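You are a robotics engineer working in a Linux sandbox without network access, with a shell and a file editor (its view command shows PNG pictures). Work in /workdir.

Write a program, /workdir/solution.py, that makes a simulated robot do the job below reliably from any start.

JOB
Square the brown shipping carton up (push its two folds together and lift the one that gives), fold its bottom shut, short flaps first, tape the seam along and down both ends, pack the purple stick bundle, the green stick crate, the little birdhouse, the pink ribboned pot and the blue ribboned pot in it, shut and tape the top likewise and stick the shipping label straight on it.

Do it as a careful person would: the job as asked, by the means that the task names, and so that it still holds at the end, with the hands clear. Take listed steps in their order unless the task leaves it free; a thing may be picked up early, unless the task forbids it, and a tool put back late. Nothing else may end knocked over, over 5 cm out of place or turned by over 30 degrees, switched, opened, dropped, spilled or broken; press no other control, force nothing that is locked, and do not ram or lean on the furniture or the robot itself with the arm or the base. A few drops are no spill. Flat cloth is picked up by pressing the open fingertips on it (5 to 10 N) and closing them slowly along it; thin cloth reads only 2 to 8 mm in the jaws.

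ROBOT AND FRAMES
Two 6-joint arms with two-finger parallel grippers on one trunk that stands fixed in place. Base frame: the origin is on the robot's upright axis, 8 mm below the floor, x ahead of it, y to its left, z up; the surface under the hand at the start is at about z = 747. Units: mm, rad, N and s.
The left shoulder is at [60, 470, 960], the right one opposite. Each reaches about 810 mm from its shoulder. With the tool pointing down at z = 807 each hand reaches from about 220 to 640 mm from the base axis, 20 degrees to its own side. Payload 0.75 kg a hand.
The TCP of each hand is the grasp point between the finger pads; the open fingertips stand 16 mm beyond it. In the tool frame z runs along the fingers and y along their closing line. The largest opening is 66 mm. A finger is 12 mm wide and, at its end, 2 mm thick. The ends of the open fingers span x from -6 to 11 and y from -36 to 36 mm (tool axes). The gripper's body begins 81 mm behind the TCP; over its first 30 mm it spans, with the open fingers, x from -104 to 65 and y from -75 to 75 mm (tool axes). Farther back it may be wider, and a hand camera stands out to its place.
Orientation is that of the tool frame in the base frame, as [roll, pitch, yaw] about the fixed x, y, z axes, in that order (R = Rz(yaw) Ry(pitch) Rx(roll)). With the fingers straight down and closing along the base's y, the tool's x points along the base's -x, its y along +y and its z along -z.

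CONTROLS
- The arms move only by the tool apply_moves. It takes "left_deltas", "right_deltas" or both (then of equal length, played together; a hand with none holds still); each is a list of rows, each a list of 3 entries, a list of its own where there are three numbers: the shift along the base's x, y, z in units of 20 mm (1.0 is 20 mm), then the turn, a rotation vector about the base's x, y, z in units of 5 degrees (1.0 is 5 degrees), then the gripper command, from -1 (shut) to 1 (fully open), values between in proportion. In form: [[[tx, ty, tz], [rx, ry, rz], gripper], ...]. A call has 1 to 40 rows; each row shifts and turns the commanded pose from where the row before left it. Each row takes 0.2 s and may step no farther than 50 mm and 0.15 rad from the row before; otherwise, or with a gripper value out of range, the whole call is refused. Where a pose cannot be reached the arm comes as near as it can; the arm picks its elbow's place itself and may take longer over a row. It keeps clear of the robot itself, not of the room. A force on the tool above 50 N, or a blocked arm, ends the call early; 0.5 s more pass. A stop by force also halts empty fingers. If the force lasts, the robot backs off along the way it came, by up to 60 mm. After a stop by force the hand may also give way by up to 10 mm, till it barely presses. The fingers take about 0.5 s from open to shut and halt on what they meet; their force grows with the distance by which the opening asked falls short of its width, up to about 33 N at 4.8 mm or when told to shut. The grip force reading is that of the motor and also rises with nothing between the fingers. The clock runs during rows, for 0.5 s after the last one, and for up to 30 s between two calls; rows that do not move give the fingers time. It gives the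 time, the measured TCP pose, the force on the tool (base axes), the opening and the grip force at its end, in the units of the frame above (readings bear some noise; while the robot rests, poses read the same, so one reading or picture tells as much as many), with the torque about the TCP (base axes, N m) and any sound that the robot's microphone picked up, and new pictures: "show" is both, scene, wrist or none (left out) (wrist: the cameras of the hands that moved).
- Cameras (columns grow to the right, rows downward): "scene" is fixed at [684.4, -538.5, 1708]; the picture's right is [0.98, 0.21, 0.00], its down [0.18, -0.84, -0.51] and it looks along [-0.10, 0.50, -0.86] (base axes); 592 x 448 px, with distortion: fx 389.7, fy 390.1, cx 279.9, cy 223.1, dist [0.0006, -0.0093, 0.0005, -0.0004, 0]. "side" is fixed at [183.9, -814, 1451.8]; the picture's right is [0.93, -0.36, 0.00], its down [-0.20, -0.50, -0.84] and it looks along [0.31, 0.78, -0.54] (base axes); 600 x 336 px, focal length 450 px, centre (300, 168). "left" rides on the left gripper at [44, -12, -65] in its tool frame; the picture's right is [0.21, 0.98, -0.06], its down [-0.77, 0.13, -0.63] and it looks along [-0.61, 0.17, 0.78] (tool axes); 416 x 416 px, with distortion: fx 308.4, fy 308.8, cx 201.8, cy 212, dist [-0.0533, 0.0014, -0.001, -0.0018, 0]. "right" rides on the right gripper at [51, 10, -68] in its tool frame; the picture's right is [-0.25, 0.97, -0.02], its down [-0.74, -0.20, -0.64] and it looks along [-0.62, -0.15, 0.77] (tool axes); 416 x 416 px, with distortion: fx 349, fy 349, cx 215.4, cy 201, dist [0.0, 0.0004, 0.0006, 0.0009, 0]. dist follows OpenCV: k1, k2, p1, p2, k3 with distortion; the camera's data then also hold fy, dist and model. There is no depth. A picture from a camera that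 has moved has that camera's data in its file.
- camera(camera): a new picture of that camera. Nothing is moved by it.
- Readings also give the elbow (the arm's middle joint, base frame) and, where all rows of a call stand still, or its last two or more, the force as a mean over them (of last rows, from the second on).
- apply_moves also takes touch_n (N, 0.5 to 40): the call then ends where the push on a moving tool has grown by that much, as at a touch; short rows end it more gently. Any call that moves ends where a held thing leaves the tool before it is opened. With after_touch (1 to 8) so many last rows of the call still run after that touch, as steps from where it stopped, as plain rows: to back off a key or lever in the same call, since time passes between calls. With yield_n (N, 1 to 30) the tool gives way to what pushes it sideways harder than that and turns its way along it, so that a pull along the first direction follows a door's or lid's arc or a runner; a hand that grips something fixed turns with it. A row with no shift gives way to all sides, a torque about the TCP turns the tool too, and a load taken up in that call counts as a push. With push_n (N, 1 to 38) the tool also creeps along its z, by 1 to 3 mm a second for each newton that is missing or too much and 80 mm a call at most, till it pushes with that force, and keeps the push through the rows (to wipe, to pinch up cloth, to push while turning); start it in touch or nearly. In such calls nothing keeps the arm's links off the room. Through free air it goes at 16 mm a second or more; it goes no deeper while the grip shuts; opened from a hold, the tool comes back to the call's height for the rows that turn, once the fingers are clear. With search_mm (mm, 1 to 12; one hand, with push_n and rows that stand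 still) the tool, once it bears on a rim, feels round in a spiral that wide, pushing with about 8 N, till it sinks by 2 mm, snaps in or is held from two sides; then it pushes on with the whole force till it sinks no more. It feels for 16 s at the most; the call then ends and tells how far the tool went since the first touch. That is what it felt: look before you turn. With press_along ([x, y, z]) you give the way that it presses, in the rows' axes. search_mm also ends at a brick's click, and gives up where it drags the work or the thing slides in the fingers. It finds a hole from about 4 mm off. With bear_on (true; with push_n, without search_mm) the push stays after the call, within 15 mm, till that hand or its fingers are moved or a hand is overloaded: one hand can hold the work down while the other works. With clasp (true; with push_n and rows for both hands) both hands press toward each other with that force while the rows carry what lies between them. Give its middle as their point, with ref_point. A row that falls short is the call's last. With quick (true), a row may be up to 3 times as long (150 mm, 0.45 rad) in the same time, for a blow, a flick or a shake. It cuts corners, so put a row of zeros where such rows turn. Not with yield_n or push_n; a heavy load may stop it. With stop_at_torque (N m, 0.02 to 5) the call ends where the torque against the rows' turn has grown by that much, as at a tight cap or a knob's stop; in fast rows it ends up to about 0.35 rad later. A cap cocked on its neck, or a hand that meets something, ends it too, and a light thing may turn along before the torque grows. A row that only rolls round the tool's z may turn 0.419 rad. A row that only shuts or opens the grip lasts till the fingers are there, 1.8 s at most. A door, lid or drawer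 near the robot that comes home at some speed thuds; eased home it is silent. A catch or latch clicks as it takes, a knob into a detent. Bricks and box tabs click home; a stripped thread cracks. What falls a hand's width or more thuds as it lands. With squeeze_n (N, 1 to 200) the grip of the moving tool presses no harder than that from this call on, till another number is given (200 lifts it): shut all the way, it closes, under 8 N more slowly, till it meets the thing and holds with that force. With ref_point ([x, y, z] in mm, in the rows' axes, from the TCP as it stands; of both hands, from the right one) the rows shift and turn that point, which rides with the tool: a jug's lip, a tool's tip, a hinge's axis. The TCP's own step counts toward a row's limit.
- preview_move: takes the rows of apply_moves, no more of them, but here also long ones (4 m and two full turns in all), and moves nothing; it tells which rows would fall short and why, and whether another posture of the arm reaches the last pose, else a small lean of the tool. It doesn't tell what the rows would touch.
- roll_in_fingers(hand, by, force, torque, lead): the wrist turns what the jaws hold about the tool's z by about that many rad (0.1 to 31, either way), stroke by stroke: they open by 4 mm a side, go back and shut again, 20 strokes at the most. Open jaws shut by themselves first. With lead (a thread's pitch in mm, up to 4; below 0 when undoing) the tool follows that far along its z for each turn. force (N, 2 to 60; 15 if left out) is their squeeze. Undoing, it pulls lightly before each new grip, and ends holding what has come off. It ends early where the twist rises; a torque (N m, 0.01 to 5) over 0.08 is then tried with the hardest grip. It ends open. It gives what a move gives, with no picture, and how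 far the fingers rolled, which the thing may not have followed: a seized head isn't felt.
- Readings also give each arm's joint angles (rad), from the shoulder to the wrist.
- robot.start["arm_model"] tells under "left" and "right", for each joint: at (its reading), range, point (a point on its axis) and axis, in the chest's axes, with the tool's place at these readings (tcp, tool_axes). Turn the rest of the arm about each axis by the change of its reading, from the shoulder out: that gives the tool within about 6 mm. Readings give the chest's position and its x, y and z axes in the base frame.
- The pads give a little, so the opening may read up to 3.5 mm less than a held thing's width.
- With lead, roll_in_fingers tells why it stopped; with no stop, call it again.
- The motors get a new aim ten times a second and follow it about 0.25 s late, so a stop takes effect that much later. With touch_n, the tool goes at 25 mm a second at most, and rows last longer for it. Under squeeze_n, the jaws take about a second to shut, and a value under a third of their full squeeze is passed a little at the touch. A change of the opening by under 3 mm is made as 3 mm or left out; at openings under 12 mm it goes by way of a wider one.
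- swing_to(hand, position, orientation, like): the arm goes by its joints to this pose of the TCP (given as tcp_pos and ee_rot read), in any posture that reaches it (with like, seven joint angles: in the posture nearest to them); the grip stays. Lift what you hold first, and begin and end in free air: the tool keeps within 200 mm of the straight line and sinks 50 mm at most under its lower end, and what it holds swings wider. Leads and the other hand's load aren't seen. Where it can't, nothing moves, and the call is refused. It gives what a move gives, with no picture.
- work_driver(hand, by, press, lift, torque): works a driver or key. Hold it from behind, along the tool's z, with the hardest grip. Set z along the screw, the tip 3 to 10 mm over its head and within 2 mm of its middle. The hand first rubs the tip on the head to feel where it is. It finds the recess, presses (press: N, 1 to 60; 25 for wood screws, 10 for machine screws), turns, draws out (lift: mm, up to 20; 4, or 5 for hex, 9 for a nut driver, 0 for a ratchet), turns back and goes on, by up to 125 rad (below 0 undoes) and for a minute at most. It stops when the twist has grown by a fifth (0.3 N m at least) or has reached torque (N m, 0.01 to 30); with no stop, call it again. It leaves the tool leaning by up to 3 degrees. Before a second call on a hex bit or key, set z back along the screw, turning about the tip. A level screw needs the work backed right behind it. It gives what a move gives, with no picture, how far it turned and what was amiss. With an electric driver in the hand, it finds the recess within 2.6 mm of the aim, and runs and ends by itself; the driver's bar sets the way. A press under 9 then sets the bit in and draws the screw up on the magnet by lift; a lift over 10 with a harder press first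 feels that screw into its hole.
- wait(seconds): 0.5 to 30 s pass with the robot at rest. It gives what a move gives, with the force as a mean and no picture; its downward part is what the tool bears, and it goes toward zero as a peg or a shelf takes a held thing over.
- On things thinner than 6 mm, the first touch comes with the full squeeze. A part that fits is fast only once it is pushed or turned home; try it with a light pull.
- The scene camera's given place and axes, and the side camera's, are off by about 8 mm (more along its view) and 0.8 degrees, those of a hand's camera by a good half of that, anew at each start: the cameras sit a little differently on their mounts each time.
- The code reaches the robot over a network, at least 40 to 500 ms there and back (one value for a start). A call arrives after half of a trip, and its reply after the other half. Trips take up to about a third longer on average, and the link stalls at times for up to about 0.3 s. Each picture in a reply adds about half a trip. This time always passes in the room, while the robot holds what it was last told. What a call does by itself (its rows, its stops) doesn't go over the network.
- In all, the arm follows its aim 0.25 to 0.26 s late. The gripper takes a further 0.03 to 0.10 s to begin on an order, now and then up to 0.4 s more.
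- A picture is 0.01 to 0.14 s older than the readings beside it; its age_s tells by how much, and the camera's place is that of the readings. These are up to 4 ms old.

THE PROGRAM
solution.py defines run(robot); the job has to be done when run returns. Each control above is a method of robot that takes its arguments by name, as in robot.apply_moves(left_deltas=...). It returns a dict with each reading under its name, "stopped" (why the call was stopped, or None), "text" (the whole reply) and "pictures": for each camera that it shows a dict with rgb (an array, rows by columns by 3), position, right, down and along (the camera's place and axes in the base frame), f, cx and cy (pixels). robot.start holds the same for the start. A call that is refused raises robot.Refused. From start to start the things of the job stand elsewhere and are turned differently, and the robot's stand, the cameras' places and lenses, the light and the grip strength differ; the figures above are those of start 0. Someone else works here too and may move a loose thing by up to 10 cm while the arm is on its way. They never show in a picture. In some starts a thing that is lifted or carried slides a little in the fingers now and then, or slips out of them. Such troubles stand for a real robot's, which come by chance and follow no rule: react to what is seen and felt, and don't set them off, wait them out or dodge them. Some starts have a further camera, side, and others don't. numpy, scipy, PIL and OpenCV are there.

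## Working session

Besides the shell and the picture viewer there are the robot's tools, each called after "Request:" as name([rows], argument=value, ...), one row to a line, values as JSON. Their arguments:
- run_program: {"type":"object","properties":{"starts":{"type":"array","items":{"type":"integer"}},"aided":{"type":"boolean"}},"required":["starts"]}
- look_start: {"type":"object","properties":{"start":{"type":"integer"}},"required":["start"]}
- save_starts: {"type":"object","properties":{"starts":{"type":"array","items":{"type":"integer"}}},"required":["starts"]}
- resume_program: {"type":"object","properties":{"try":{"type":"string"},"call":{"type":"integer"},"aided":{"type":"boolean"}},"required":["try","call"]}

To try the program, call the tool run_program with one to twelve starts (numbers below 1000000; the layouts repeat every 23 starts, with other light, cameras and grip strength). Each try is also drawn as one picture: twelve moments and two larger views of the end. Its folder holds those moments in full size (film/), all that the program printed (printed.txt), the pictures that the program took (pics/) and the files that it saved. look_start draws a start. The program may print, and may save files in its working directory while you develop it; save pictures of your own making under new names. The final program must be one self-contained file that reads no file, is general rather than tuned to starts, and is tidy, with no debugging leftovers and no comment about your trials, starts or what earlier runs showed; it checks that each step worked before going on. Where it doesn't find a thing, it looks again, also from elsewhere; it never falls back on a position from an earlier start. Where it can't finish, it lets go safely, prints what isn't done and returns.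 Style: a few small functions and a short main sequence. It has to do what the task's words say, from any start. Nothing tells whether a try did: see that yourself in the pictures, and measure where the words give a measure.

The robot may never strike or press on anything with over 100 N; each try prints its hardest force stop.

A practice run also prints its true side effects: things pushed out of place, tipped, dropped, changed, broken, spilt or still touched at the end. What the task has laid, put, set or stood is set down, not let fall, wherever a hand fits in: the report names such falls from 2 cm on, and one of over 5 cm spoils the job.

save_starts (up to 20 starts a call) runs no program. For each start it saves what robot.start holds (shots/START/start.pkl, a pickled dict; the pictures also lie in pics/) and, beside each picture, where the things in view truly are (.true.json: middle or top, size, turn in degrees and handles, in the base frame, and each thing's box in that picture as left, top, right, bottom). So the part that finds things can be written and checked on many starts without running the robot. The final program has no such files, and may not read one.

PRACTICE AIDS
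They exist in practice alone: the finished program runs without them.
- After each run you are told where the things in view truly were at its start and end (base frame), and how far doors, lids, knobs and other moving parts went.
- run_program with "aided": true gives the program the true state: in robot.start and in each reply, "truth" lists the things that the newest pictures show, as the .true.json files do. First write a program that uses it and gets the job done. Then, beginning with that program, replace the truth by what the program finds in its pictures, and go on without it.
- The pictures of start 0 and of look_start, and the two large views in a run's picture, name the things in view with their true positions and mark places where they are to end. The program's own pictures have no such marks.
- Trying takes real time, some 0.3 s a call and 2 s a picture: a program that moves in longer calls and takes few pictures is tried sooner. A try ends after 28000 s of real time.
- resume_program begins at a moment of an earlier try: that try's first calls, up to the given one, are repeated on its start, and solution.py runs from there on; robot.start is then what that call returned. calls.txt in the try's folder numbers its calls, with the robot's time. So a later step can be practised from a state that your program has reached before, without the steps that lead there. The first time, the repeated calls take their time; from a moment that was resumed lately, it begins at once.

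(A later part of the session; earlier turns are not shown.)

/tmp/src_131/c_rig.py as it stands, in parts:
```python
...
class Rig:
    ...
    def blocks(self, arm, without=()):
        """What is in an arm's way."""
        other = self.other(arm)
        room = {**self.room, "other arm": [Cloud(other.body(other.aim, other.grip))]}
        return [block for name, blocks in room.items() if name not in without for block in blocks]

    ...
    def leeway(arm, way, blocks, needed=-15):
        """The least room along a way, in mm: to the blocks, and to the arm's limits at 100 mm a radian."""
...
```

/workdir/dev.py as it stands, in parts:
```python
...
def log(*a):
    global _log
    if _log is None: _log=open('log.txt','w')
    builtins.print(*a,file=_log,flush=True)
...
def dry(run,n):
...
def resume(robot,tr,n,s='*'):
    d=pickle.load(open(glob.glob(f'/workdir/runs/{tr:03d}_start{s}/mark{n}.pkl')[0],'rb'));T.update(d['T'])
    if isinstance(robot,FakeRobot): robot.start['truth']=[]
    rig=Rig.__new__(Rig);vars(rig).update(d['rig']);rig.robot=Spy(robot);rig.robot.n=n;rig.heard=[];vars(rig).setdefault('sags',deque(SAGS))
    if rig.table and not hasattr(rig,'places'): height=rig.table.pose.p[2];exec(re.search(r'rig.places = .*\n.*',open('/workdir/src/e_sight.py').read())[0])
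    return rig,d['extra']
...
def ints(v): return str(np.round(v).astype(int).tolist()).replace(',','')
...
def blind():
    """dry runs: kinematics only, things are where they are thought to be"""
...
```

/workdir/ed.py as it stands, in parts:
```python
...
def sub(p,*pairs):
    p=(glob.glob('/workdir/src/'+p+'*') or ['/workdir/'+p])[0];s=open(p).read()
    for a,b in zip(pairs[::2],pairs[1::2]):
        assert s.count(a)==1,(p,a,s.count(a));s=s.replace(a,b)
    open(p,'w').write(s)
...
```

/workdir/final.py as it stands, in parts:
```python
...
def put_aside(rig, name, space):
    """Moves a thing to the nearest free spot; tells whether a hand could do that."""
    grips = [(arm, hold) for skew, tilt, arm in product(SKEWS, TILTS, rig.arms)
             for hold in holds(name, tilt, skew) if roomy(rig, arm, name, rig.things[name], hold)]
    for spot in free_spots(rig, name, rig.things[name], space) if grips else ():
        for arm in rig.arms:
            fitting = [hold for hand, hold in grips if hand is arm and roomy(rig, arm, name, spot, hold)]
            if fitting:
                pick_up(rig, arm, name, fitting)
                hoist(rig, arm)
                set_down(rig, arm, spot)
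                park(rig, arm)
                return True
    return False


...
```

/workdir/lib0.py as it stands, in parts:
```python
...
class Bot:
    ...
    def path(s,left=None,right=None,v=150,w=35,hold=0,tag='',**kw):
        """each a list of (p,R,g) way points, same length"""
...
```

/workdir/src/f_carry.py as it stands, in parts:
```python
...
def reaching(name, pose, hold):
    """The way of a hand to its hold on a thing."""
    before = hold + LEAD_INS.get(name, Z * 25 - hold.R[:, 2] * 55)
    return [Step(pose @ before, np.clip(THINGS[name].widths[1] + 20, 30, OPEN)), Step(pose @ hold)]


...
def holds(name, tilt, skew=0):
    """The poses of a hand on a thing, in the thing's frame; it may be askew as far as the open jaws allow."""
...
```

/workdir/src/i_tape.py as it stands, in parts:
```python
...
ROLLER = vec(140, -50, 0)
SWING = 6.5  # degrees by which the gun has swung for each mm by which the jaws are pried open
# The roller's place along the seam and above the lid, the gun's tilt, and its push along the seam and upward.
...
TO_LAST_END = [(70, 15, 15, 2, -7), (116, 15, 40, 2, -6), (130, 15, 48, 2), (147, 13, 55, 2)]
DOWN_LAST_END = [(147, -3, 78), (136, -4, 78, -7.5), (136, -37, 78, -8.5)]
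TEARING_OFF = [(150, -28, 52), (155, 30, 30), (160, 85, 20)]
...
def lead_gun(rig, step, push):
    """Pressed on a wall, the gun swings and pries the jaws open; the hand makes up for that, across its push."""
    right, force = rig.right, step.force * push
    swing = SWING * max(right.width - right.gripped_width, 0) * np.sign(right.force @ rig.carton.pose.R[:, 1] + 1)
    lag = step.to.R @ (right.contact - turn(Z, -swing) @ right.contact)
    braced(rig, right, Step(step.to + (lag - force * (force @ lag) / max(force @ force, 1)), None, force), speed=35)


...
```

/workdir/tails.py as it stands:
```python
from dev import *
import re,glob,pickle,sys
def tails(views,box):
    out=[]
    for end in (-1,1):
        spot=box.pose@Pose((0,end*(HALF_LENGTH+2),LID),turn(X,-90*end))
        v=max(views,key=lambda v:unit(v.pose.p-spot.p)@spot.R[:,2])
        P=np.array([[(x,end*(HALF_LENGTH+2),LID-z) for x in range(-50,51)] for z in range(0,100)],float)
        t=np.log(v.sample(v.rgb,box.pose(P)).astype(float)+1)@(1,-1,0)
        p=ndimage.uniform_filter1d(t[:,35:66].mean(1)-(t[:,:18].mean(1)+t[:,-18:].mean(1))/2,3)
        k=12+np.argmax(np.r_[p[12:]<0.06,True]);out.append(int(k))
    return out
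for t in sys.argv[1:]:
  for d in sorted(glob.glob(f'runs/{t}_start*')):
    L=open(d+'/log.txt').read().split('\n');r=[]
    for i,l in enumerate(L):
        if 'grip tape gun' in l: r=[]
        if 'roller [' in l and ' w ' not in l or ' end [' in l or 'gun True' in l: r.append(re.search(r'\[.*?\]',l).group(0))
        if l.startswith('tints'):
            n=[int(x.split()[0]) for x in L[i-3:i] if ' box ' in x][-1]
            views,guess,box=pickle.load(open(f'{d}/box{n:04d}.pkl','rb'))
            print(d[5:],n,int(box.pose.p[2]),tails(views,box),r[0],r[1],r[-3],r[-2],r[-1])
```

```bash
cd /workdir && cat ed.py res.py tw.sh; cat dev.py | head -220
```

```text
import glob
def sub(p,*pairs):
    p=(glob.glob('/workdir/src/'+p+'*') or ['/workdir/'+p])[0];s=open(p).read()
    for a,b in zip(pairs[::2],pairs[1::2]):
        assert s.count(a)==1,(p,a,s.count(a));s=s.replace(a,b)
    open(p,'w').write(s)
def put(p,name,text):
    """replaces a top-level def"""
    import re
    p=(glob.glob('/workdir/src/'+p+'*') or ['/workdir/'+p])[0];s=open(p).read()
    m=re.search(r'^def '+name+r'\(.*?(?=\n+\S|\n*\Z)',s,re.S|re.M);assert m,name
    s=s[:m.start()]+text.strip('\n')+s[m.end():] if text else s[:m.start()].rstrip('\n')+s[m.end():]
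    open(p,'w').write(s)
"""res.py TRY START MARK 'code' : writes a solution.py that resumes"""
import sys
t,s,n,code=sys.argv[1:5]
open('/workdir/solution.py','w').write(f'''import sys; sys.path.insert(0,'/workdir')
from dev import *
import dev
KEEP.clear();PROBE[:]=[]
@halting
def run(robot):
    rig=resume(robot,{t},{n},{s})[0]
'''+''.join('    '+l+'\n' for l in code.split('\n')))
grep -E ' w [0-9]|heard|tints|STOP|TROUBLE|grip tape' runs/$1_start*/log.txt | sed -E 's/ +~ [0-9]+ heard://; s/ +w [0-9]+ roller//; s/ gun \[[^]]*\]//' | sed -E ':a;/^ (rip|snap)[^[]*$/{N;s/\n//;ba}' | cut -c1-170
"""practice helpers: loads src/*.py into one namespace, adds logging and truth"""
import sys,glob,pickle,builtins,time,traceback
for _f in sorted(glob.glob('/workdir/src/*.py')): exec(compile(open(_f).read(),_f,'exec'))
np.set_printoptions(precision=1,suppress=True,linewidth=200)
_log=None
def log(*a):
    global _log
    if _log is None: _log=open('log.txt','w')
    builtins.print(*a,file=_log,flush=True)
DOWN=axes(-Z,-X)
T={}
HALT=[1];KEEP=[1]
class Halt(Exception): pass
def halting(f):
    def g(robot):
        try: f(robot)
        except (Halt,Trouble) as e: log('HALT',repr(e),[l.lineno for l in traceback.extract_tb(e.__traceback__)])
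    return g
class Spy:
    def __init__(s,robot): s._r=robot;s.start=robot.start;s.Refused=robot.Refused;s.n=0;s.upd(robot.start);s.last=robot.start
    def upd(s,r):
        for x in r.get('truth') or []: T[x['name'].replace('brown shipping carton ','').replace('brown shipping ','')]=dict(x,n=s.n)
    def __getattr__(s,k):
        def f(**kw):
            try: r=getattr(s._r,k)(**kw)
            except s.Refused as e: log('REFUSED',k,e,np.degrees(kw.get('like',0)),[np.degrees(s.last[a+'_joint angles']) for a in('left','right')],s.last['text'][-600:]);raise
            s.n+=1;s.upd(r)
            if 'clock' in r: s.last=r
            if r.get('stopped'):
                log('!! STOP call',s.n,r['stopped'][:110])
                if HALT and 'force' in r['stopped']: raise Halt()
            for l in r['text'].split('\n'):
                if any(w in l.lower() for w in('sound','heard','thud','click','micro','short','reach')): log('  ~',s.n,l[:150])
            if k=='camera' and KEEP: pickle.dump(dict(pic=r['pictures'][kw['camera']],read={a:b for a,b in s.last.items() if a not in('pictures','arm_model','truth')},T=dict(T)),open(f"c{s.n:03d}_{kw['camera']}.pkl",'wb'))
            return r
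        return f
def short(k): return ''.join(w[0] for w in k.split())
def state(rig,tag='',*pics):
    for p in pics: rig.robot.camera(camera=p)
    c=T.get('carton',{});n=rig.robot.n
    log('##',n,tag,[int(x) for x in c.get('centre',[])],c.get('yaw'),c.get('tilt'),'' if c.get('n')==n else '?',' '.join(f"{short(k)}={v['now']:.0f}{'' if v['n']==n else '?'}" for k,v in sorted(T.items(),key=lambda kv:kv[0].split()[1:]+kv[0].split()) if 'now' in v))
def rep(rig,tag='',*arms):
    for a in arms or rig.arms:
        log('  ',rig.robot.n,tag,a.name,a.pose.p,'err',a.pose.p-a.goal.p,'dq',np.degrees(a.motors-a.aim),'w',a.width,'F',rig.robot.last[a.name+'_contact_force'])
CAL={(19,'left'):([.4,-.6,0,-1.8,-1,2.2],[-.7,1.2,-4.3]),(19,'right'):([.2,.4,-.7,-.8,1.1,1.],[1.9,0,-1.0]),(5,'left'):([.7,.4,-.3,-2.2,.9,3],[4.3,2.1,1.7]),(5,'right'):([.2,0,.1,-1.5,3.4,-.4],[11.7,3.3,.4]),(3,'left'):([-1.1,.1,.1,3.7,1.7,-1.2],[7.4,-3.1,.4]),(3,'right'):([1,.2,-.1,-3.1,1.1,-1.3],[4.9,2,1.9])}
def setup(robot,s=None):
    rig=Rig(Spy(robot))
    for a in rig.arms:
        if s is not None: a.offsets=np.radians(CAL[s,a.name][0]);a.base=Pose(a.mount+CAL[s,a.name][1])
        if robot.start[a.name+'_grip_force']>15: a.grip=0
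    return rig
class FakeRobot:
    """kinematics only"""
    class Refused(Exception): pass
    def __init__(s,n):
        import json
        s.start=pickle.load(open(f'/workdir/shots/{n}/start.pkl','rb'));tr=[]
        for f in sorted(glob.glob(f'/workdir/shots/{n}/pics/*.true.json')):
            d=json.load(open(f));tr+=d if isinstance(d,list) else d['things']
        s.start['truth']=tr;s.fake=True
    def __getattr__(s,k):
        return lambda **kw:dict(s.start,stopped=None,text='',truth=[])
def dry(run,n):
    import os;os.makedirs('/tmp/dry',exist_ok=True);os.chdir('/tmp/dry')
    def note(self,reply):
        self.reply=reply
        for a in self.arms: a.motors=a.aim.copy()
        return reply
    def swing(self,arm,aim,command): arm.aim,arm.command,arm.sure=aim,command,True;arm.motors=aim.copy()
    Rig.note=note;Rig.swing=swing
    try: run(FakeRobot(n))
    finally: print(open('log.txt').read())
def qs(rig,tag=''): log('   q',tag,*[np.degrees(a.aim).round() for a in rig.arms])
def thing(k): 
    t=T[k];log('   T',k,t['n'],t['centre'],t.get('yaw'),t.get('tilt'),t.get('handles',''),t.get('foot_top_z'))
PROBE=['side']
def probe(rig,tag=''):
    if isinstance(rig.robot._r,FakeRobot): return qs(rig,tag)
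    if PROBE:
        state(rig,tag,*PROBE);log('      err',*[(a.pose.p-a.goal.p).round() for a in rig.arms],[a.width for a in rig.arms])
def steps(rig,ways,**k):
    for st in zip(*ways.values()): rig.move({a:[s] for a,s in zip(ways,st)},**k);probe(rig)
FLIP=[False]
def mark(rig,tag='',**extra):
    n=rig.robot.n;log('== mark',n,tag)
    pickle.dump(dict(rig={k:v for k,v in vars(rig).items() if k not in('robot','reply')},T=dict(T),extra=extra),open(f'mark{n}.pkl','wb'))
def resume(robot,tr,n,s='*'):
    d=pickle.load(open(glob.glob(f'/workdir/runs/{tr:03d}_start{s}/mark{n}.pkl')[0],'rb'));T.update(d['T'])
    if isinstance(robot,FakeRobot): robot.start['truth']=[]
    rig=Rig.__new__(Rig);vars(rig).update(d['rig']);rig.robot=Spy(robot);rig.robot.n=n;rig.heard=[];vars(rig).setdefault('sags',deque(SAGS))
    if rig.table and not hasattr(rig,'places'): height=rig.table.pose.p[2];exec(re.search(r'rig.places = .*\n.*',open('/workdir/src/e_sight.py').read())[0])
    return rig,d['extra']
TN={'flat carton':'carton','tape gun':'red tape gun','label':'shipping label'}
def ints(v): return str(np.round(v).astype(int).tolist()).replace(',','')
def seen_log(rig,name,pose,fit,tag=""):
    t=T.get(TN.get(name,name));e=''
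    if t and 'centre' in t:
        if name=='flat carton' and 'gauge' not in T: T['gauge']=dict(g=pose.p-t['centre']+Z*1.8)
        e='err '+ints((pose.p-t['centre']-T['gauge']['g'])[:2+(name=='label')])
    log(rig.robot.n,'saw'+tag,name,ints(pose.p),round(pose.yaw),'%.2f'%fit,e)
def carton_log(rig,guess,box,fit,views,tag=""):
    n=rig.robot.n;log(n,"near %.2f"%fit) if tag else log(n,'box',ints(box.pose.p),'moved',ints((box.pose.p-guess.pose.p)[:2]),'%.0f'%(box.pose@guess.pose.inv).yaw,'shear %.0f'%box.shear,ints(box.upper),'%.2f'%fit,len(views))
    if 'gauge' in T and views and not tag:
        W=[t['centre']+T['gauge']['g'] for k,t in T.items() if (k=='carton' or k.endswith('wall')) and t['n']>n-12]
        log('     true',*[f"{short(k)}={v['now']:.0f}" for k,v in sorted(T.items(),key=lambda kv:kv[0].split()[1:]+['blfr'.find(kv[0][0])*'x']) if 'now' in v and abs(v['now'])>1.5 and short(k) not in('lw','rw')],'walls off',*[ints(min((box.wall(i).p-w for i in range(4)),key=np.linalg.norm)) for w in W])
    ims=[]
    for v in views:
        im=v.rgb.copy();cv2.drawContours(im,cv2.findContours(silhouette(v,box.panels()),cv2.RETR_LIST,cv2.CHAIN_APPROX_NONE)[0],-1,(0,255,0),1);ims.append(im)
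    if ims: cv2.imwrite(f'box{n:04d}.jpg',np.hstack(ims)[...,::-1]);pickle.dump((views,guess,box),open(f'box{n:04d}.pkl','wb'))
def keep(rig,V,spots): pickle.dump(dict(V=V,T=T,arms=rig.arms,spots=spots),open('survey.pkl','wb'))
def fake(rig): return isinstance(rig.robot._r,FakeRobot)
def gun_in_hand(rig):
    if fake(rig) or 'gauge' not in T: return
    rig.robot.camera(camera='right');g=T['red tape gun'];P=(rig.right.pose@GUN_GRIP.inv).inv;c,h=P(np.array([g['centre'],g['handles'][0]])+T['gauge']['g']);d=c-h
    log('      gun',g['n']==rig.robot.n,'centre',ints(c),'dip %.0f swing %.0f'%(np.degrees(np.arctan2(d[2],d[0])),np.degrees(np.arctan2(d[1],d[0]))-10.4))
def stowed_log(rig,arm,name):
    if fake(rig) or 'gauge' not in T: return
    rig.robot.camera(camera=arm.name);t=T[name];log('   stowed',t['n']==rig.robot.n,ints(t['centre']+T['gauge']['g']-rig.things[name].p),'tilt',t.get('tilt'))
def job(rig,first=0,last=99):
    for k,(what,step) in list(enumerate(JOB))[first:last]:
        t=time.time();persist(rig,step,rig.arms);mark(rig,f'{k} {what} %.0fs clock %.0f'%(time.time()-t,rig.robot.last['clock']))
def blind():
    """dry runs: kinematics only, things are where they are thought to be"""
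    g=globals()
    def note(self,reply):
        self.reply=reply
        for a in self.arms: a.motors=a.aim.copy();a.width=a.grip or 21
        self.heard=['rip']
        return reply
    def swing(self,arm,aim,command): arm.aim,arm.command,arm.sure=aim,command,True;arm.motors=aim.copy()
    Rig.note=note;Rig.swing=swing;g['snap']=lambda rig,arm:None;g['probe']=lambda *a:0;g['see']=lambda rig,name,views=():rig.things[name]
    g['fit_carton']=lambda v,b,l:(b,1);g['glance']=lambda v,n,l:(l,1);g['fit_thing']=lambda v,n,s:(s[0],1,1);g['locate']=lambda v,n,s,r:(s,1);g['seen_log']=lambda *a:0;g['carton_log']=lambda rig,a,b,f,v,t=0:t or len(v) in(2,4) or log('   views',len(v));g['likeness']=lambda *a:1;g['strays']=lambda *a:[];g['tape_tints']=lambda *a:np.ones(3)
    for k in THINGS: THINGS[k]=THINGS[k]._replace(widths=(-1,99))
def trouble_log(rig):
    e=sys.exc_info()[1];TROUBLES.append(e)
    log('TROUBLE',e,[l.name+str(l.lineno) for l in traceback.extract_tb(e.__traceback__)][1:]);rig.robot.camera(camera='scene');mark(rig,'trouble')
    if len(TROUBLES)>MOST[0]: raise Halt()
TROUBLES=[];MOST=[5]
View.opening=66
def stepwise():
    """braced moves step by step with forces logged"""
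    g=globals();old=g['braced']
    def braced(rig,arm,way,*a,**pace):
        for step in steps_of(way):
            old(rig,arm,step,*a,**pace);probe(rig);log('      err F',*[ints(rig.robot.last[a.name+'_contact_force']) for a in rig.arms])
    g['braced']=braced
def dump(rig,x): pickle.dump(x,open(f'dump{rig.robot.n}.pkl','wb'))

def centred_log(rig,arm,name):
    if fake(rig): return
    e=(arm.pose.p-arm.goal.p)@arm.pose.R
    if name not in GOODS: return log('   lag',e)
    pose,fit,_=fit_thing([View(arm.camera, rig.robot.camera(camera=arm.name)["pictures"][arm.name])],name,[rig.things[name]]);log('   lag',e,'centred %.1f'%arm.pose.inv(pose.p)[1])
SETTLE=[]
def settle_log(rig,off,k):
    if k==0: SETTLE.clear()
    a=off[0];SETTLE.append(ints(np.degrees(a.motors-a.aim)[:5]*10))
    if k==3 and np.linalg.norm(a.pose.p-a.goal.p)>3: log('   unsettled',rig.robot.n,a.name,ints(a.pose.p-a.goal.p),*SETTLE)
def tape_watch():
    """logs the true carton and roller after each braced step with the gun"""
    g=globals();old=g['braced']
    def braced(rig,arm,way,*a,**pace):
        if arm.held!='tape gun': return old(rig,arm,way,*a,**pace)
        for step in steps_of(way):
            old(rig,arm,step,*a,**pace);rig.robot.camera(camera='scene');B=rig.carton.pose.inv;G=T['gauge']['g'];c=T['carton'];u=T['red tape gun']
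            P=(rig.right.pose@GUN_GRIP.inv).inv;cc,h=P(np.array([u['centre'],u['handles'][0]])+G);d=cc-h
            log('     w',rig.robot.n,'roller',ints(B(arm.pose(arm.contact))-Z*LID),'gun',ints(cc),'dip %.0f sw %.0f'%(np.degrees(np.arctan2(d[2],d[0])),np.degrees(np.arctan2(d[1],d[0]))-10.4),
                'W',arm.width,rig.robot.last['right_grip_force'],'true',ints(B((P.inv)(cc+turn(Z,np.degrees(np.arctan2(d[1],d[0]))-10.4)@turn(Y,-np.degrees(np.arctan2(d[2],d[0])))@ROLLER))-Z*LID))
    g['braced']=braced

def gun_views():
    g=globals();old=g['braced'];oh=g['hoist'];D=[]
    def shot(rig):
        v=snap(rig,rig.right);G=T['gauge']['g'];u=T['red tape gun'];cc,h=(rig.right.pose@GUN_GRIP.inv).inv(np.array([u['centre'],u['handles'][0]])+G);d=cc-h
        D.append((v,cc,np.degrees(np.arctan2(d[2],d[0])),np.degrees(np.arctan2(d[1],d[0]))-10.4,rig.right.width));pickle.dump(D,open('gunviews.pkl','wb'))
    def braced(rig,arm,way,*a,**pace):
        old(rig,arm,way,*a,**pace)
        if arm.held=='tape gun': shot(rig)
    def hoist(rig,arm):
        shot(rig);oh(rig,arm);shot(rig)
    g['braced']=braced;g['hoist']=hoist
```

```bash
cd /workdir && python3 - <<'E'
from ed import *
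sub('i_',"SWING = 6.5  #","SWING = 4.5  #",
"swing = SWING * max(right.width - right.gripped_width, 0) *","swing = SWING * np.clip(right.width - right.gripped_width, 0, 1.4) *",
"(136, -37, 78, -8.5)]","(136, -39, 78, -8.5)]")
sub('l_',"product(SKEWS, TILTS, rig.arms)","product(SKEWS, (*TILTS, 62, -62, 70, -70), rig.arms)")
E
python3 res.py 135 70 373 "tape_watch();dev.MOST[0]=0
tape_seam(rig,turning_space(rig, rig.carton.pose))"; cat whole.py; grep -n "mark\|TROUBLE\|stuck\|aside" runs/131_start72/log.txt | head -30
```

```text
import sys; sys.path.insert(0,'/workdir')
from dev import *
KEEP.clear();HALT.clear();PROBE[:]=[]
@halting
def run(robot):
    job(setup(robot))
10:== mark 158 0 finding the things 383s clock 350
12:aside purple stick bundle left [473 263] to [473 308] -10
18:aside little birdhouse left [617 62] to [617 98] -10
24:TROUBLE the left arm has no room for its work ['make_room99', '<genexpr>99', 'put_aside76', 'pick_up104', 'approach40', 'plan102', 'choose125']
25:== mark 203 trouble
27:stuck ['little birdhouse']
28:stuck ['little birdhouse']
29:stuck ['little birdhouse']
30:stuck ['little birdhouse']
31:stuck ['little birdhouse']
32:stuck ['little birdhouse']
33:stuck ['little birdhouse']
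34:stuck ['little birdhouse']
35:stuck ['little birdhouse']
36:== mark 209 1 making room 111s clock 465
50:== mark 287 2 squaring the carton 165s clock 613
55:== mark 315 3 standing it up 65s clock 676
91:== mark 457 4 shutting and taping its bottom 458s clock 990
98:== mark 506 5 turning it over 154s clock 1116
110:TROUBLE the goods find no room in the carton ['pack92', 'stowage63']
111:== mark 590 trouble
119:TROUBLE the goods find no room in the carton ['pack92', 'stowage63']
120:== mark 638 trouble
128:TROUBLE the goods find no room in the carton ['pack92', 'stowage63']
129:== mark 684 trouble
137:TROUBLE the goods find no room in the carton ['pack92', 'stowage63']
138:== mark 733 trouble
```

Request:
resume_program(try="135_start70", call=373, aided=true)

```text
start 70: the program ran to its end; ended at 1006 s after 99 calls; force stops 0; side effects: none; picture: runs/139_start70/film.png
truly, at the start (base frame, mm): brown shipping carton middle [472.0, 12.0, 752.0], turned -94.0 degrees; purple stick bundle middle [374.0, 332.0, 762.0], turned -7.0 degrees; brown shipping carton inside top [427.0, 15.0, 838.0], turned -94.0 degrees; green stick crate middle [583.0, 216.0, 766.0], turned -88.0 degrees; little birdhouse middle [483.0, 340.0, 781.0], turned -154.0 degrees; pink ribboned pot middle [639.0, 305.0, 780.0], turned -94.0 degrees; blue ribboned pot middle [352.0, 230.0, 780.0], turned 84.0 degrees; shipping label middle [643.0, -416.0, 825.0], turned -94.0 degrees; brown shipping carton back bottom flap middle [367.0, -151.0, 761.0], turned to 0.0 degrees (shut 90.0, open 0.0); brown shipping carton front bottom flap middle [378.0, 18.0, 752.0], turned to 0.0 degrees (shut 90.0, open 0.0); brown shipping carton left bottom flap middle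 [385.0, 53.0, 759.0], turned to 0.0 degrees (shut 90.0, open 0.0); brown shipping carton back wall middle [460.0, -157.0, 761.0], turned to 178.0 degrees (shut 90.0, open 0.0); brown shipping carton left wall middle [474.0, 47.0, 759.0], turned to 2.0 degrees (shut 90.0, open 0.0); brown shipping carton back top flap middle [554.0, -164.0, 761.0], turned to 0.0 degrees (shut 90.0, open 0.0); brown shipping carton front top flap middle [566.0, 6.0, 752.0], turned to 0.0 degrees (shut 90.0, open 0.0); brown shipping carton left top flap middle [564.0, 41.0, 759.0], turned to 0.0 degrees (shut 90.0, open 0.0)
truly, at the end (base frame, mm): brown shipping carton middle [335.0, -95.0, 886.0], turned -48.0 degrees; purple stick bundle middle [374.0, 332.0, 762.0], turned -7.0 degrees; brown shipping carton inside top [400.0, -36.0, 931.0], turned -48.0 degrees; green stick crate middle [583.0, 216.0, 766.0], turned -88.0 degrees; little birdhouse middle [483.0, 340.0, 781.0], turned -154.0 degrees; pink ribboned pot middle [639.0, 305.0, 780.0], turned -94.0 degrees; blue ribboned pot middle [352.0, 230.0, 780.0], turned 84.0 degrees; shipping label middle [643.0, -416.0, 825.0], turned -94.0 degrees; brown shipping carton left bottom flap middle [347.0, 21.0, 933.0], turned to 90.0 degrees (shut 90.0, open 0.0); brown shipping carton front bottom flap middle [367.0, -65.0, 937.0], turned to 90.2 degrees (shut 90.0, open 0.0); brown shipping carton right bottom flap middle [454.0, -95.0, 933.0], turned to 90.0 degrees (shut 90.0, open 0.0); brown shipping carton left wall middle [319.0, 53.0, 886.0], turned to 89.1 degrees (shut 90.0, open 0.0); brown shipping carton back bottom flap middle [434.0, -9.0, 937.0], turned to 90.3 degrees (shut 90.0, open 0.0); brown shipping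 carton right wall middle [483.0, -127.0, 886.0], turned to 89.1 degrees (shut 90.0, open 0.0); brown shipping carton back wall middle [466.0, 21.0, 886.0], turned to 90.9 degrees (shut 90.0, open 0.0); brown shipping carton left top flap middle [319.0, 53.0, 796.0], turned to 0.0 degrees (shut 90.0, open 0.0)
truly, parts that move: brown shipping carton back bottom flap turns from 90 (shut) to 0 (open) degrees: 0 at the start, 0 to 90.3 on the way, 90.3 at the end; brown shipping carton front bottom flap turns from 90 (shut) to 0 (open) degrees: 0 at the start, 0 to 90.3 on the way, 90.2 at the end; brown shipping carton left bottom flap turns from 90 (shut) to 0 (open) degrees: 0 at the start, 0 to 90 on the way, 90 at the end; brown shipping carton back wall turns from 90 (shut) to 0 (open) degrees: 178 at the start, 90.9 to 178 on the way, 90.9 at the end; brown shipping carton left wall turns from 90 (shut) to 0 (open) degrees: 2 at the start, 2 to 89.1 on the way, 89.1 at the end; brown shipping carton back top flap turns from 90 (shut) to 0 (open) degrees: 0 at the start, -0.9 to 0.8 on the way, -0.2 at the end; brown shipping carton front top flap turns from 90 (shut) to 0 (open) degrees: 0 at the start, 0 to 1.4 on the way, 1.4 at the end; brown shipping carton left top flap turns from 90 (shut) to 0 (open) degrees: 0 at the start, 0 to 0 on the way, 0 at the end
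```

```bash
cd /workdir && sh tw.sh 139; python3 tails.py 139; sed -n 10,27p runs/131_start72/log.txt
```

```text
381 grip tape gun right 21.7
 [-4 -183 29] dip -2 sw 0 W 21.7 22.3 true [2 -182 28]
 [-4 -174 -35] dip -1 sw 0 W 21.7 22.3 true [-1 -173 -35]
 [-6 -149 -35] dip -1 sw -0 W 21.7 21.3 true [-1 -148 -35]
 rip [-4 -130 -33] dip -1 sw 5 W 22.9 22.5 true [-1 -138 -46]
 rip [-4 -125 11] dip -3 sw 7 W 23.2 22.4 true [4 -137 -6]
 [-4 -126 25] dip -3 sw 3 W 22.3 22.2 true [4 -130 17]
 [-3 -126 32] dip -3 sw 2 W 22.0 21.9 true [4 -128 27]
 [-4 -107 27] dip -2 sw 1 W 21.7 22.5 true [2 -108 23]
 [-1 -109 16] dip -2 sw 0 W 21.7 22.0 true [5 -108 14]
 rip [-4 -108 12] dip -3 sw -2 W 22.0 22.2 true [2 -102 13]
 rip, rip, rip [-6 -38 14] dip -2 sw -3 W 22.3 22.1 true [-3 -30 14]
 rip, rip [-5 31 14] dip -2 sw -3 W 22.3 22.0 true [-3 39 14]
 rip rip, rip [-4 81 15] dip -1 sw 0 W 21.7 21.7 true [-6 79 13]
 rip [-5 121 9] dip -0 sw 3 W 22.3 21.8 true [-9 111 13]
 [-6 139 3] dip 0 sw -0 W 21.7 22.2 true [-12 137 1]
 [-6 156 5] dip -0 sw -0 W 21.7 21.7 true [-11 154 4]
 [-3 149 -9] dip 0 sw -0 W 21.7 22.1 true [-9 145 -8]
 rip [-2 130 -5] dip -0 sw -6 W 23.2 22.1 true [-6 134 -20]
 rip [-3 128 -27] dip -1 sw -7 W 23.2 22.0 true [-5 135 -45]
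 [-4 151 -34] dip -1 sw -7 W 23.6 21.9 true [-6 166 -47]
 [-4 155 24] dip -0 sw -8 W 23.6 22.2 true [-6 175 18]
 snap [-3 160 81] dip -0 sw -7 W 23.6 21.7 true [-6 179 78]
tints [23 23 22 23 23 22 26]
139_start70 472 885 [61, 62] [2 -1 -2] [-4 -130 -33] [-2 130 -5] [-3 128 -27] [4 -2 4]
== mark 158 0 finding the things 383s clock 350
flat to [430 100 752] 0
aside purple stick bundle left [473 263] to [473 308] -10
162 saw purple stick bundle [474 262 752] 16 0.88 err [2 1]
   closer 0.88 [ 0.1 -0.9]
   lag [-0.2 -3.2  3.7] centred 3.1
175 grip purple stick bundle left 31.8
187 saw purple stick bundle [470 309 752] 9 0.88 err [2 1]
aside little birdhouse left [617 62] to [617 98] -10
   unsettled 193 left [2 2 0] [0 0 -3 1 -3] [-1 1 5 -1 3] [0 -1 -2 1 4] [3 0 0 1 -1]
195 saw little birdhouse [638 4 752] -76 0.00 err [-4 3]
199 saw+ little birdhouse [641 4 752] -77 0.89 err [-1 3]
199 saw green stick crate [324 312 752] 41 0.00 err [2 1]
202 saw+ green stick crate [324 312 752] 40 0.94 err [2 1]
TROUBLE the left arm has no room for its work ['make_room99', '<genexpr>99', 'put_aside76', 'pick_up104', 'approach40', 'plan102', 'choose125']
== mark 203 trouble
flat to [430 100 752] 0
stuck ['little birdhouse']
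```

```bash
cd /workdir && python3 res.py 131 72 203 "HALT.clear()
let_go(rig,rig.arms)
job(rig,1,2)"; cat > tmp/t72.py <<'E'
import sys; sys.path.insert(0,'/workdir')
from dev import *
import dev
def run(robot):
    rig=resume(robot,131,203,72)[0]; blind()
    name='little birdhouse'
    log({k:(ints(v.p),round(v.yaw)) for k,v in rig.things.items()})
    for tilt in (0,15,30,42,52,62,70,80):
      for sg in (1,-1):
        log(tilt*sg,[round(max(rig.leeway(arm, reaching(name, rig.things[name], hold), rig.blocks(arm, (name, "other arm"))) for skew in SKEWS for hold in holds(name,tilt*sg,skew))) for arm in rig.arms])
dry(run,0)
E
python3 tmp/t72.py
```

```text
{'flat carton': ('[418 46 752]', 12), 'tape gun': ('[439 -303 781]', -13), 'label': ('[657 -297 827]', 7), 'purple stick bundle': ('[470 309 752]', 9), 'green stick crate': ('[324 312 752]', 40), 'little birdhouse': ('[641 4 752]', -77), 'pink ribboned pot': ('[580 411 752]', 0), 'blue ribboned pot': ('[619 172 752]', 0)}
Traceback (most recent call last):
  File "/workdir/tmp/t72.py", line 11, in <module>
    dry(run,0)
    ~~~^^^^^^^
  File "/workdir/dev.py", line 71, in dry
    try: run(FakeRobot(n))
         ~~~^^^^^^^^^^^^^^
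  File "/workdir/tmp/t72.py", line 10, in run
    log(tilt*sg,[round(max(rig.leeway(arm, reaching(name, rig.things[name], hold), rig.blocks(arm, (name, "other arm"))) for skew in SKEWS for hold in holds(name,tilt*sg,skew))) for arm in rig.arms])
                 ~~~~~^^^^^^^^^^^^^^^^^^^^^^^^^^^^^^^^^^^^^^^^^^^^^^^^^^^^^^^^^^^^^^^^^^^^^^^^^^^^^^^^^^^^^^^^^^^^^^^^^^^^^^^^^^^^^^^^^^^^^^^^^^^^^^^^^^^^^^^^^^^^^^^^^^^^^^^^^^^
OverflowError: cannot convert float infinity to integer
```

```bash
cd /workdir && sed -i 's/\[round(max/[np.round(max/' tmp/t72.py && python3 tmp/t72.py | sed 's/np.float64//g'; cat src/c_rig.py
```

```text
{'flat carton': ('[418 46 752]', 12), 'tape gun': ('[439 -303 781]', -13), 'label': ('[657 -297 827]', 7), 'purple stick bundle': ('[470 309 752]', 9), 'green stick crate': ('[324 312 752]', 40), 'little birdhouse': ('[641 4 752]', -77), 'pink ribboned pot': ('[580 411 752]', 0), 'blue ribboned pot': ('[619 172 752]', 0)}
0 [(-inf), (-inf)]
0 [(-inf), (-inf)]
15 [(-inf), (-inf)]
-15 [(-inf), (-inf)]
30 [(-inf), (-inf)]
-30 [(-inf), (-inf)]
42 [(-133.0), (-132.0)]
-42 [(-133.0), (-132.0)]
52 [(-123.0), (-12.0)]
-52 [(-123.0), (-12.0)]
62 [(-16.0), (-16.0)]
-62 [(-13.0), (-7.0)]
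70 [(-36.0), (-36.0)]
-70 [(-14.0), (-8.0)]
80 [(-119.0), (-49.0)]
-80 [(-119.0), (-20.0)]



# ---------------------------------------------------------------- moving

class Rig:
    """The robot with both arms, moved in true poses, and what it knows of the table."""

    def __init__(self, robot):
        self.robot, self.room, self.things, self.packed, self.heard = robot, {}, {}, {}, []
        self.table = self.flat_place = self.places = self.carton = self.bound_for = self.gun_home = None
        self.sags = deque(SAGS)
        self.left, self.right = self.arms = Arm("left", robot.start), Arm("right", robot.start)

    def note(self, reply):
        self.heard += re.findall(r"heard:.*", reply["text"])
        for arm in self.arms:
            arm.read(reply)
            arm.sure &= f"{arm.name} hand out of reach" not in reply["text"]
        return reply

    def play(self, tracks):
        """Runs lists of (joint angles, opening, force), one entry a row; an arm without a list keeps its aim."""
        count, done = len(next(iter(tracks.values()))), 0
        tracks = {arm: tracks.get(arm, [arm.row] * count) for arm in self.arms}
        while done < count:
            rows = {arm.name + "_deltas": [arm.rows_to(*entry) for entry in track[done:done + 40]]
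                    for arm, track in tracks.items()}
            stopped = self.note(self.robot.apply_moves(**rows))["stopped"]
            if not stopped:
                done += 40
                continue
            for arm in self.arms:
                arm.restart()
            expect("left the tool" in stopped, stopped)
            for arm in self.arms:
                if arm.held and f"{arm.name} hand" in stopped:
                    self.lose(arm)
            done = min(done + int(re.search(r"\d+|$", stopped)[0] or 40) - 1, count - 1)

    def lose(self, arm):
        name = arm.held
        if name in self.things:
            now = arm.pose @ arm.hold.inv;log('lost at',ints(now.p-self.things[name].p))
            remember(self, name, level(*now.p[:2], self.things[name].p[2], now.yaw))
        arm.unload()
        raise Trouble(f"the {name} slipped from the fingers")

    def move(self, ways, speed=130, rate=32):
        """Leads each arm along its way, step by step in time with the other."""
        tracks = {arm: [arm.row] for arm in ways}
        for stage in zip(*map(steps_of, ways.values())):
            stage = dict(zip(ways, stage))
            seconds = max(arm.seconds(tracks[arm][-1], step, speed, rate) for arm, step in stage.items())
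            for arm, step in stage.items():
                tracks[arm] += arm.leg(tracks[arm][-1], step, max(1, int(np.ceil(seconds / ROW_SECONDS - 0.01))))
        self.play(self.smooth(tracks))

    @staticmethod
    def smooth(tracks):
        """Splits the rows that are too long."""
        out = {arm: [] for arm in tracks}
        for k in range(1, len(next(iter(tracks.values())))):
            parts = int(max(stride(t[k - 1][0], t[k][0]) for t in tracks.values())) + 1
            for arm, t in tracks.items():
                out[arm] += [(q, *t[k][1:]) for q in np.linspace(t[k - 1][0], t[k][0], parts + 1)[1:]]
        return out

    def go(self, arm, *way, **pace):
        self.move({arm: way}, **pace)

    def both(self, ways, **pace):
        self.move(dict(zip(self.arms, ways)), **pace)

    def settle(self, *arms, within=1.5):
        """In free air, trims the commands until the hands are at their aims."""
        for _ in range(4):
            off = [arm for arm in arms if np.linalg.norm(arm.pose.p - arm.goal.p) > within]
            if not off:
                return
            for arm in off:
                arm.correct()
            self.play({arm: [arm.row] for arm in off})
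            arms = [arm for arm in arms if arm.sure];settle_log(self,off,_)

    def swing(self, arm, aim, command):
        """Tells the robot an arm's posture and command outright, where rows only tell changes."""
        with suppress(self.robot.Refused):
            self.note(self.robot.swing_to(hand=arm.name, position=command.p.tolist(),
                                          orientation=Rotation.from_matrix(command.R).as_euler("xyz").tolist(),
                                          like=np.insert(aim * arm.signs, 2, 0).tolist()))
            arm.aim, arm.command, arm.sure = aim, command, True
        if np.abs(arm.motors - aim).max() > 0.25:
            arm.restart()
            raise Trouble(f"the {arm.name} arm does not take the posture that it needs")

    def other(self, arm):
        return self.arms[arm is self.left]

    def blocks(self, arm, without=()):
        """What is in an arm's way."""
        other = self.other(arm)
        room = {**self.room, "other arm": [Cloud(other.body(other.aim, other.grip))]}
        return [block for name, blocks in room.items() if name not in without for block in blocks]

    @staticmethod
    def leeway(arm, way, blocks, needed=-15):
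        """The least room along a way, in mm: to the blocks, and to the arm's limits at 100 mm a radian."""
        if np.linalg.norm(steps_of(way)[0].to(-Z * HAND) - arm.mount) > REACH + 15:
            return -np.inf
        least, rows = arm.trace(way)
        if 100 * least < needed:
            return 100 * least - 100
        return min(100 * least, clearance(np.vstack([arm.body(*row) for row in rows]), blocks))

    def choose(self, arm, ways, without=(), enough=15, least=-8):
        """The first of the ways with enough leeway, else the one with the most."""
        blocks, best = self.blocks(arm, without), None
        for way in ways:
            leeway = self.leeway(arm, way, blocks, least)
            if leeway > least:
                least, best = leeway, way
            if leeway >= enough:
                break
        if best is None:
            raise Trouble(f"the {arm.name} arm has no room for its work")
        return best

    def route(self, arm, goal, opening):
        """Postures that lead the arm through free air to a goal."""
        blocks, chance = self.blocks(arm), np.random.default_rng(0)
        parts = np.linspace(0, 1, 8 + int(2 * stride(arm.aim, goal)))[:, None]
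        bulges = np.hstack([np.interp(parts, (0, 0.1, 0.5, 0.9, 1), row) for row in np.eye(5)[1:4]])
        line = arm.aim + (goal - arm.aim) * np.interp(parts, (0, 0.1, 0.9, 1), (0, 0.04, 0.96, 1))
        if arm.held == "tape gun":  # the forearm rolls while the wrist is bent most, so that the gun stays on edge
            line += parts * (1 - parts) * (goal - arm.aim) * (0, 0, 0, 1, -1, 0) * np.sign(abs(arm.aim[4]) - abs(goal[4]))
        best, detour, route = -np.inf, np.zeros((3, 6)), line
        for trial in range(150):
            bends = -vec(0, 0.1, 0, 0, 0, 0) * trial + np.zeros((3, 1))
            if trial > 6:
                bends = 0.9 * detour + chance.normal(0, chance.uniform(0.03, 0.3), (3, 6)) * (1, 1, 1, 1, 0, 1)
            way = np.clip(line + bulges @ bends, np.minimum(JOINT_MIN + 0.1, line), np.maximum(JOINT_MAX - 0.1, line))
            points = np.array([arm.body(q, opening) for q in way])
            room = np.minimum(clearance(points, blocks), [100 * slack(q) + 30 for q in way])
            wanted = np.min([room[k] - 3 + 0.2 * np.abs(points - points[k]).max((1, 2)) for k in (0, -1)], 0)
            spare = (room - np.minimum(wanted, 30)).min()
            if spare > best:
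                best, detour, route = spare, bends, way
            if best >= -trial / 10:
                return route
        if best < -22:
            raise Trouble(f"the {arm.name} arm finds no free way")
        return route

    def follow(self, arm, goal, opening):
        route = self.route(arm, goal, max(opening, arm.grip))
        self.play(self.smooth({arm: [arm.row] + [(q, opening, Z * 0) for q in route]}))

    def flip_wrist(self, arm, goal):
        """Bends the wrist the other way, high over the arm's own side; rows cannot lead it through straight."""
        bent = max(arm.aim, goal, key=lambda q: q[4])
        before, after = (vec(0.3 * bent[0], -0.2, 1.95, np.copysign(1.5, bent[3]), np.copysign(0.17, q[4]), 0.9 * bent[5])
                         for q in (arm.aim, goal))
        self.follow(arm, before, arm.grip)
        if arm.motors[4] * goal[4] > 0:
            return arm.restart()
        self.swing(arm, after, forward(after)[0] + arm.mount)

    def travel(self, ways):
        """Takes the arms through free air to the first steps of their ways, in postures that suit the rest."""
        for arm, way in ways.items():
            goal, opening = arm.trace(way)[1][0]
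            if goal[4] * arm.aim[4] < 0:
                self.flip_wrist(arm, goal)
            self.follow(arm, goal, opening)
            if not arm.sure or np.abs(arm.motors - goal).max() > 0.5 or apart(arm.pose, arm.goal) > 18:
                self.swing(arm, goal, arm.command)
        self.settle(*ways)
```

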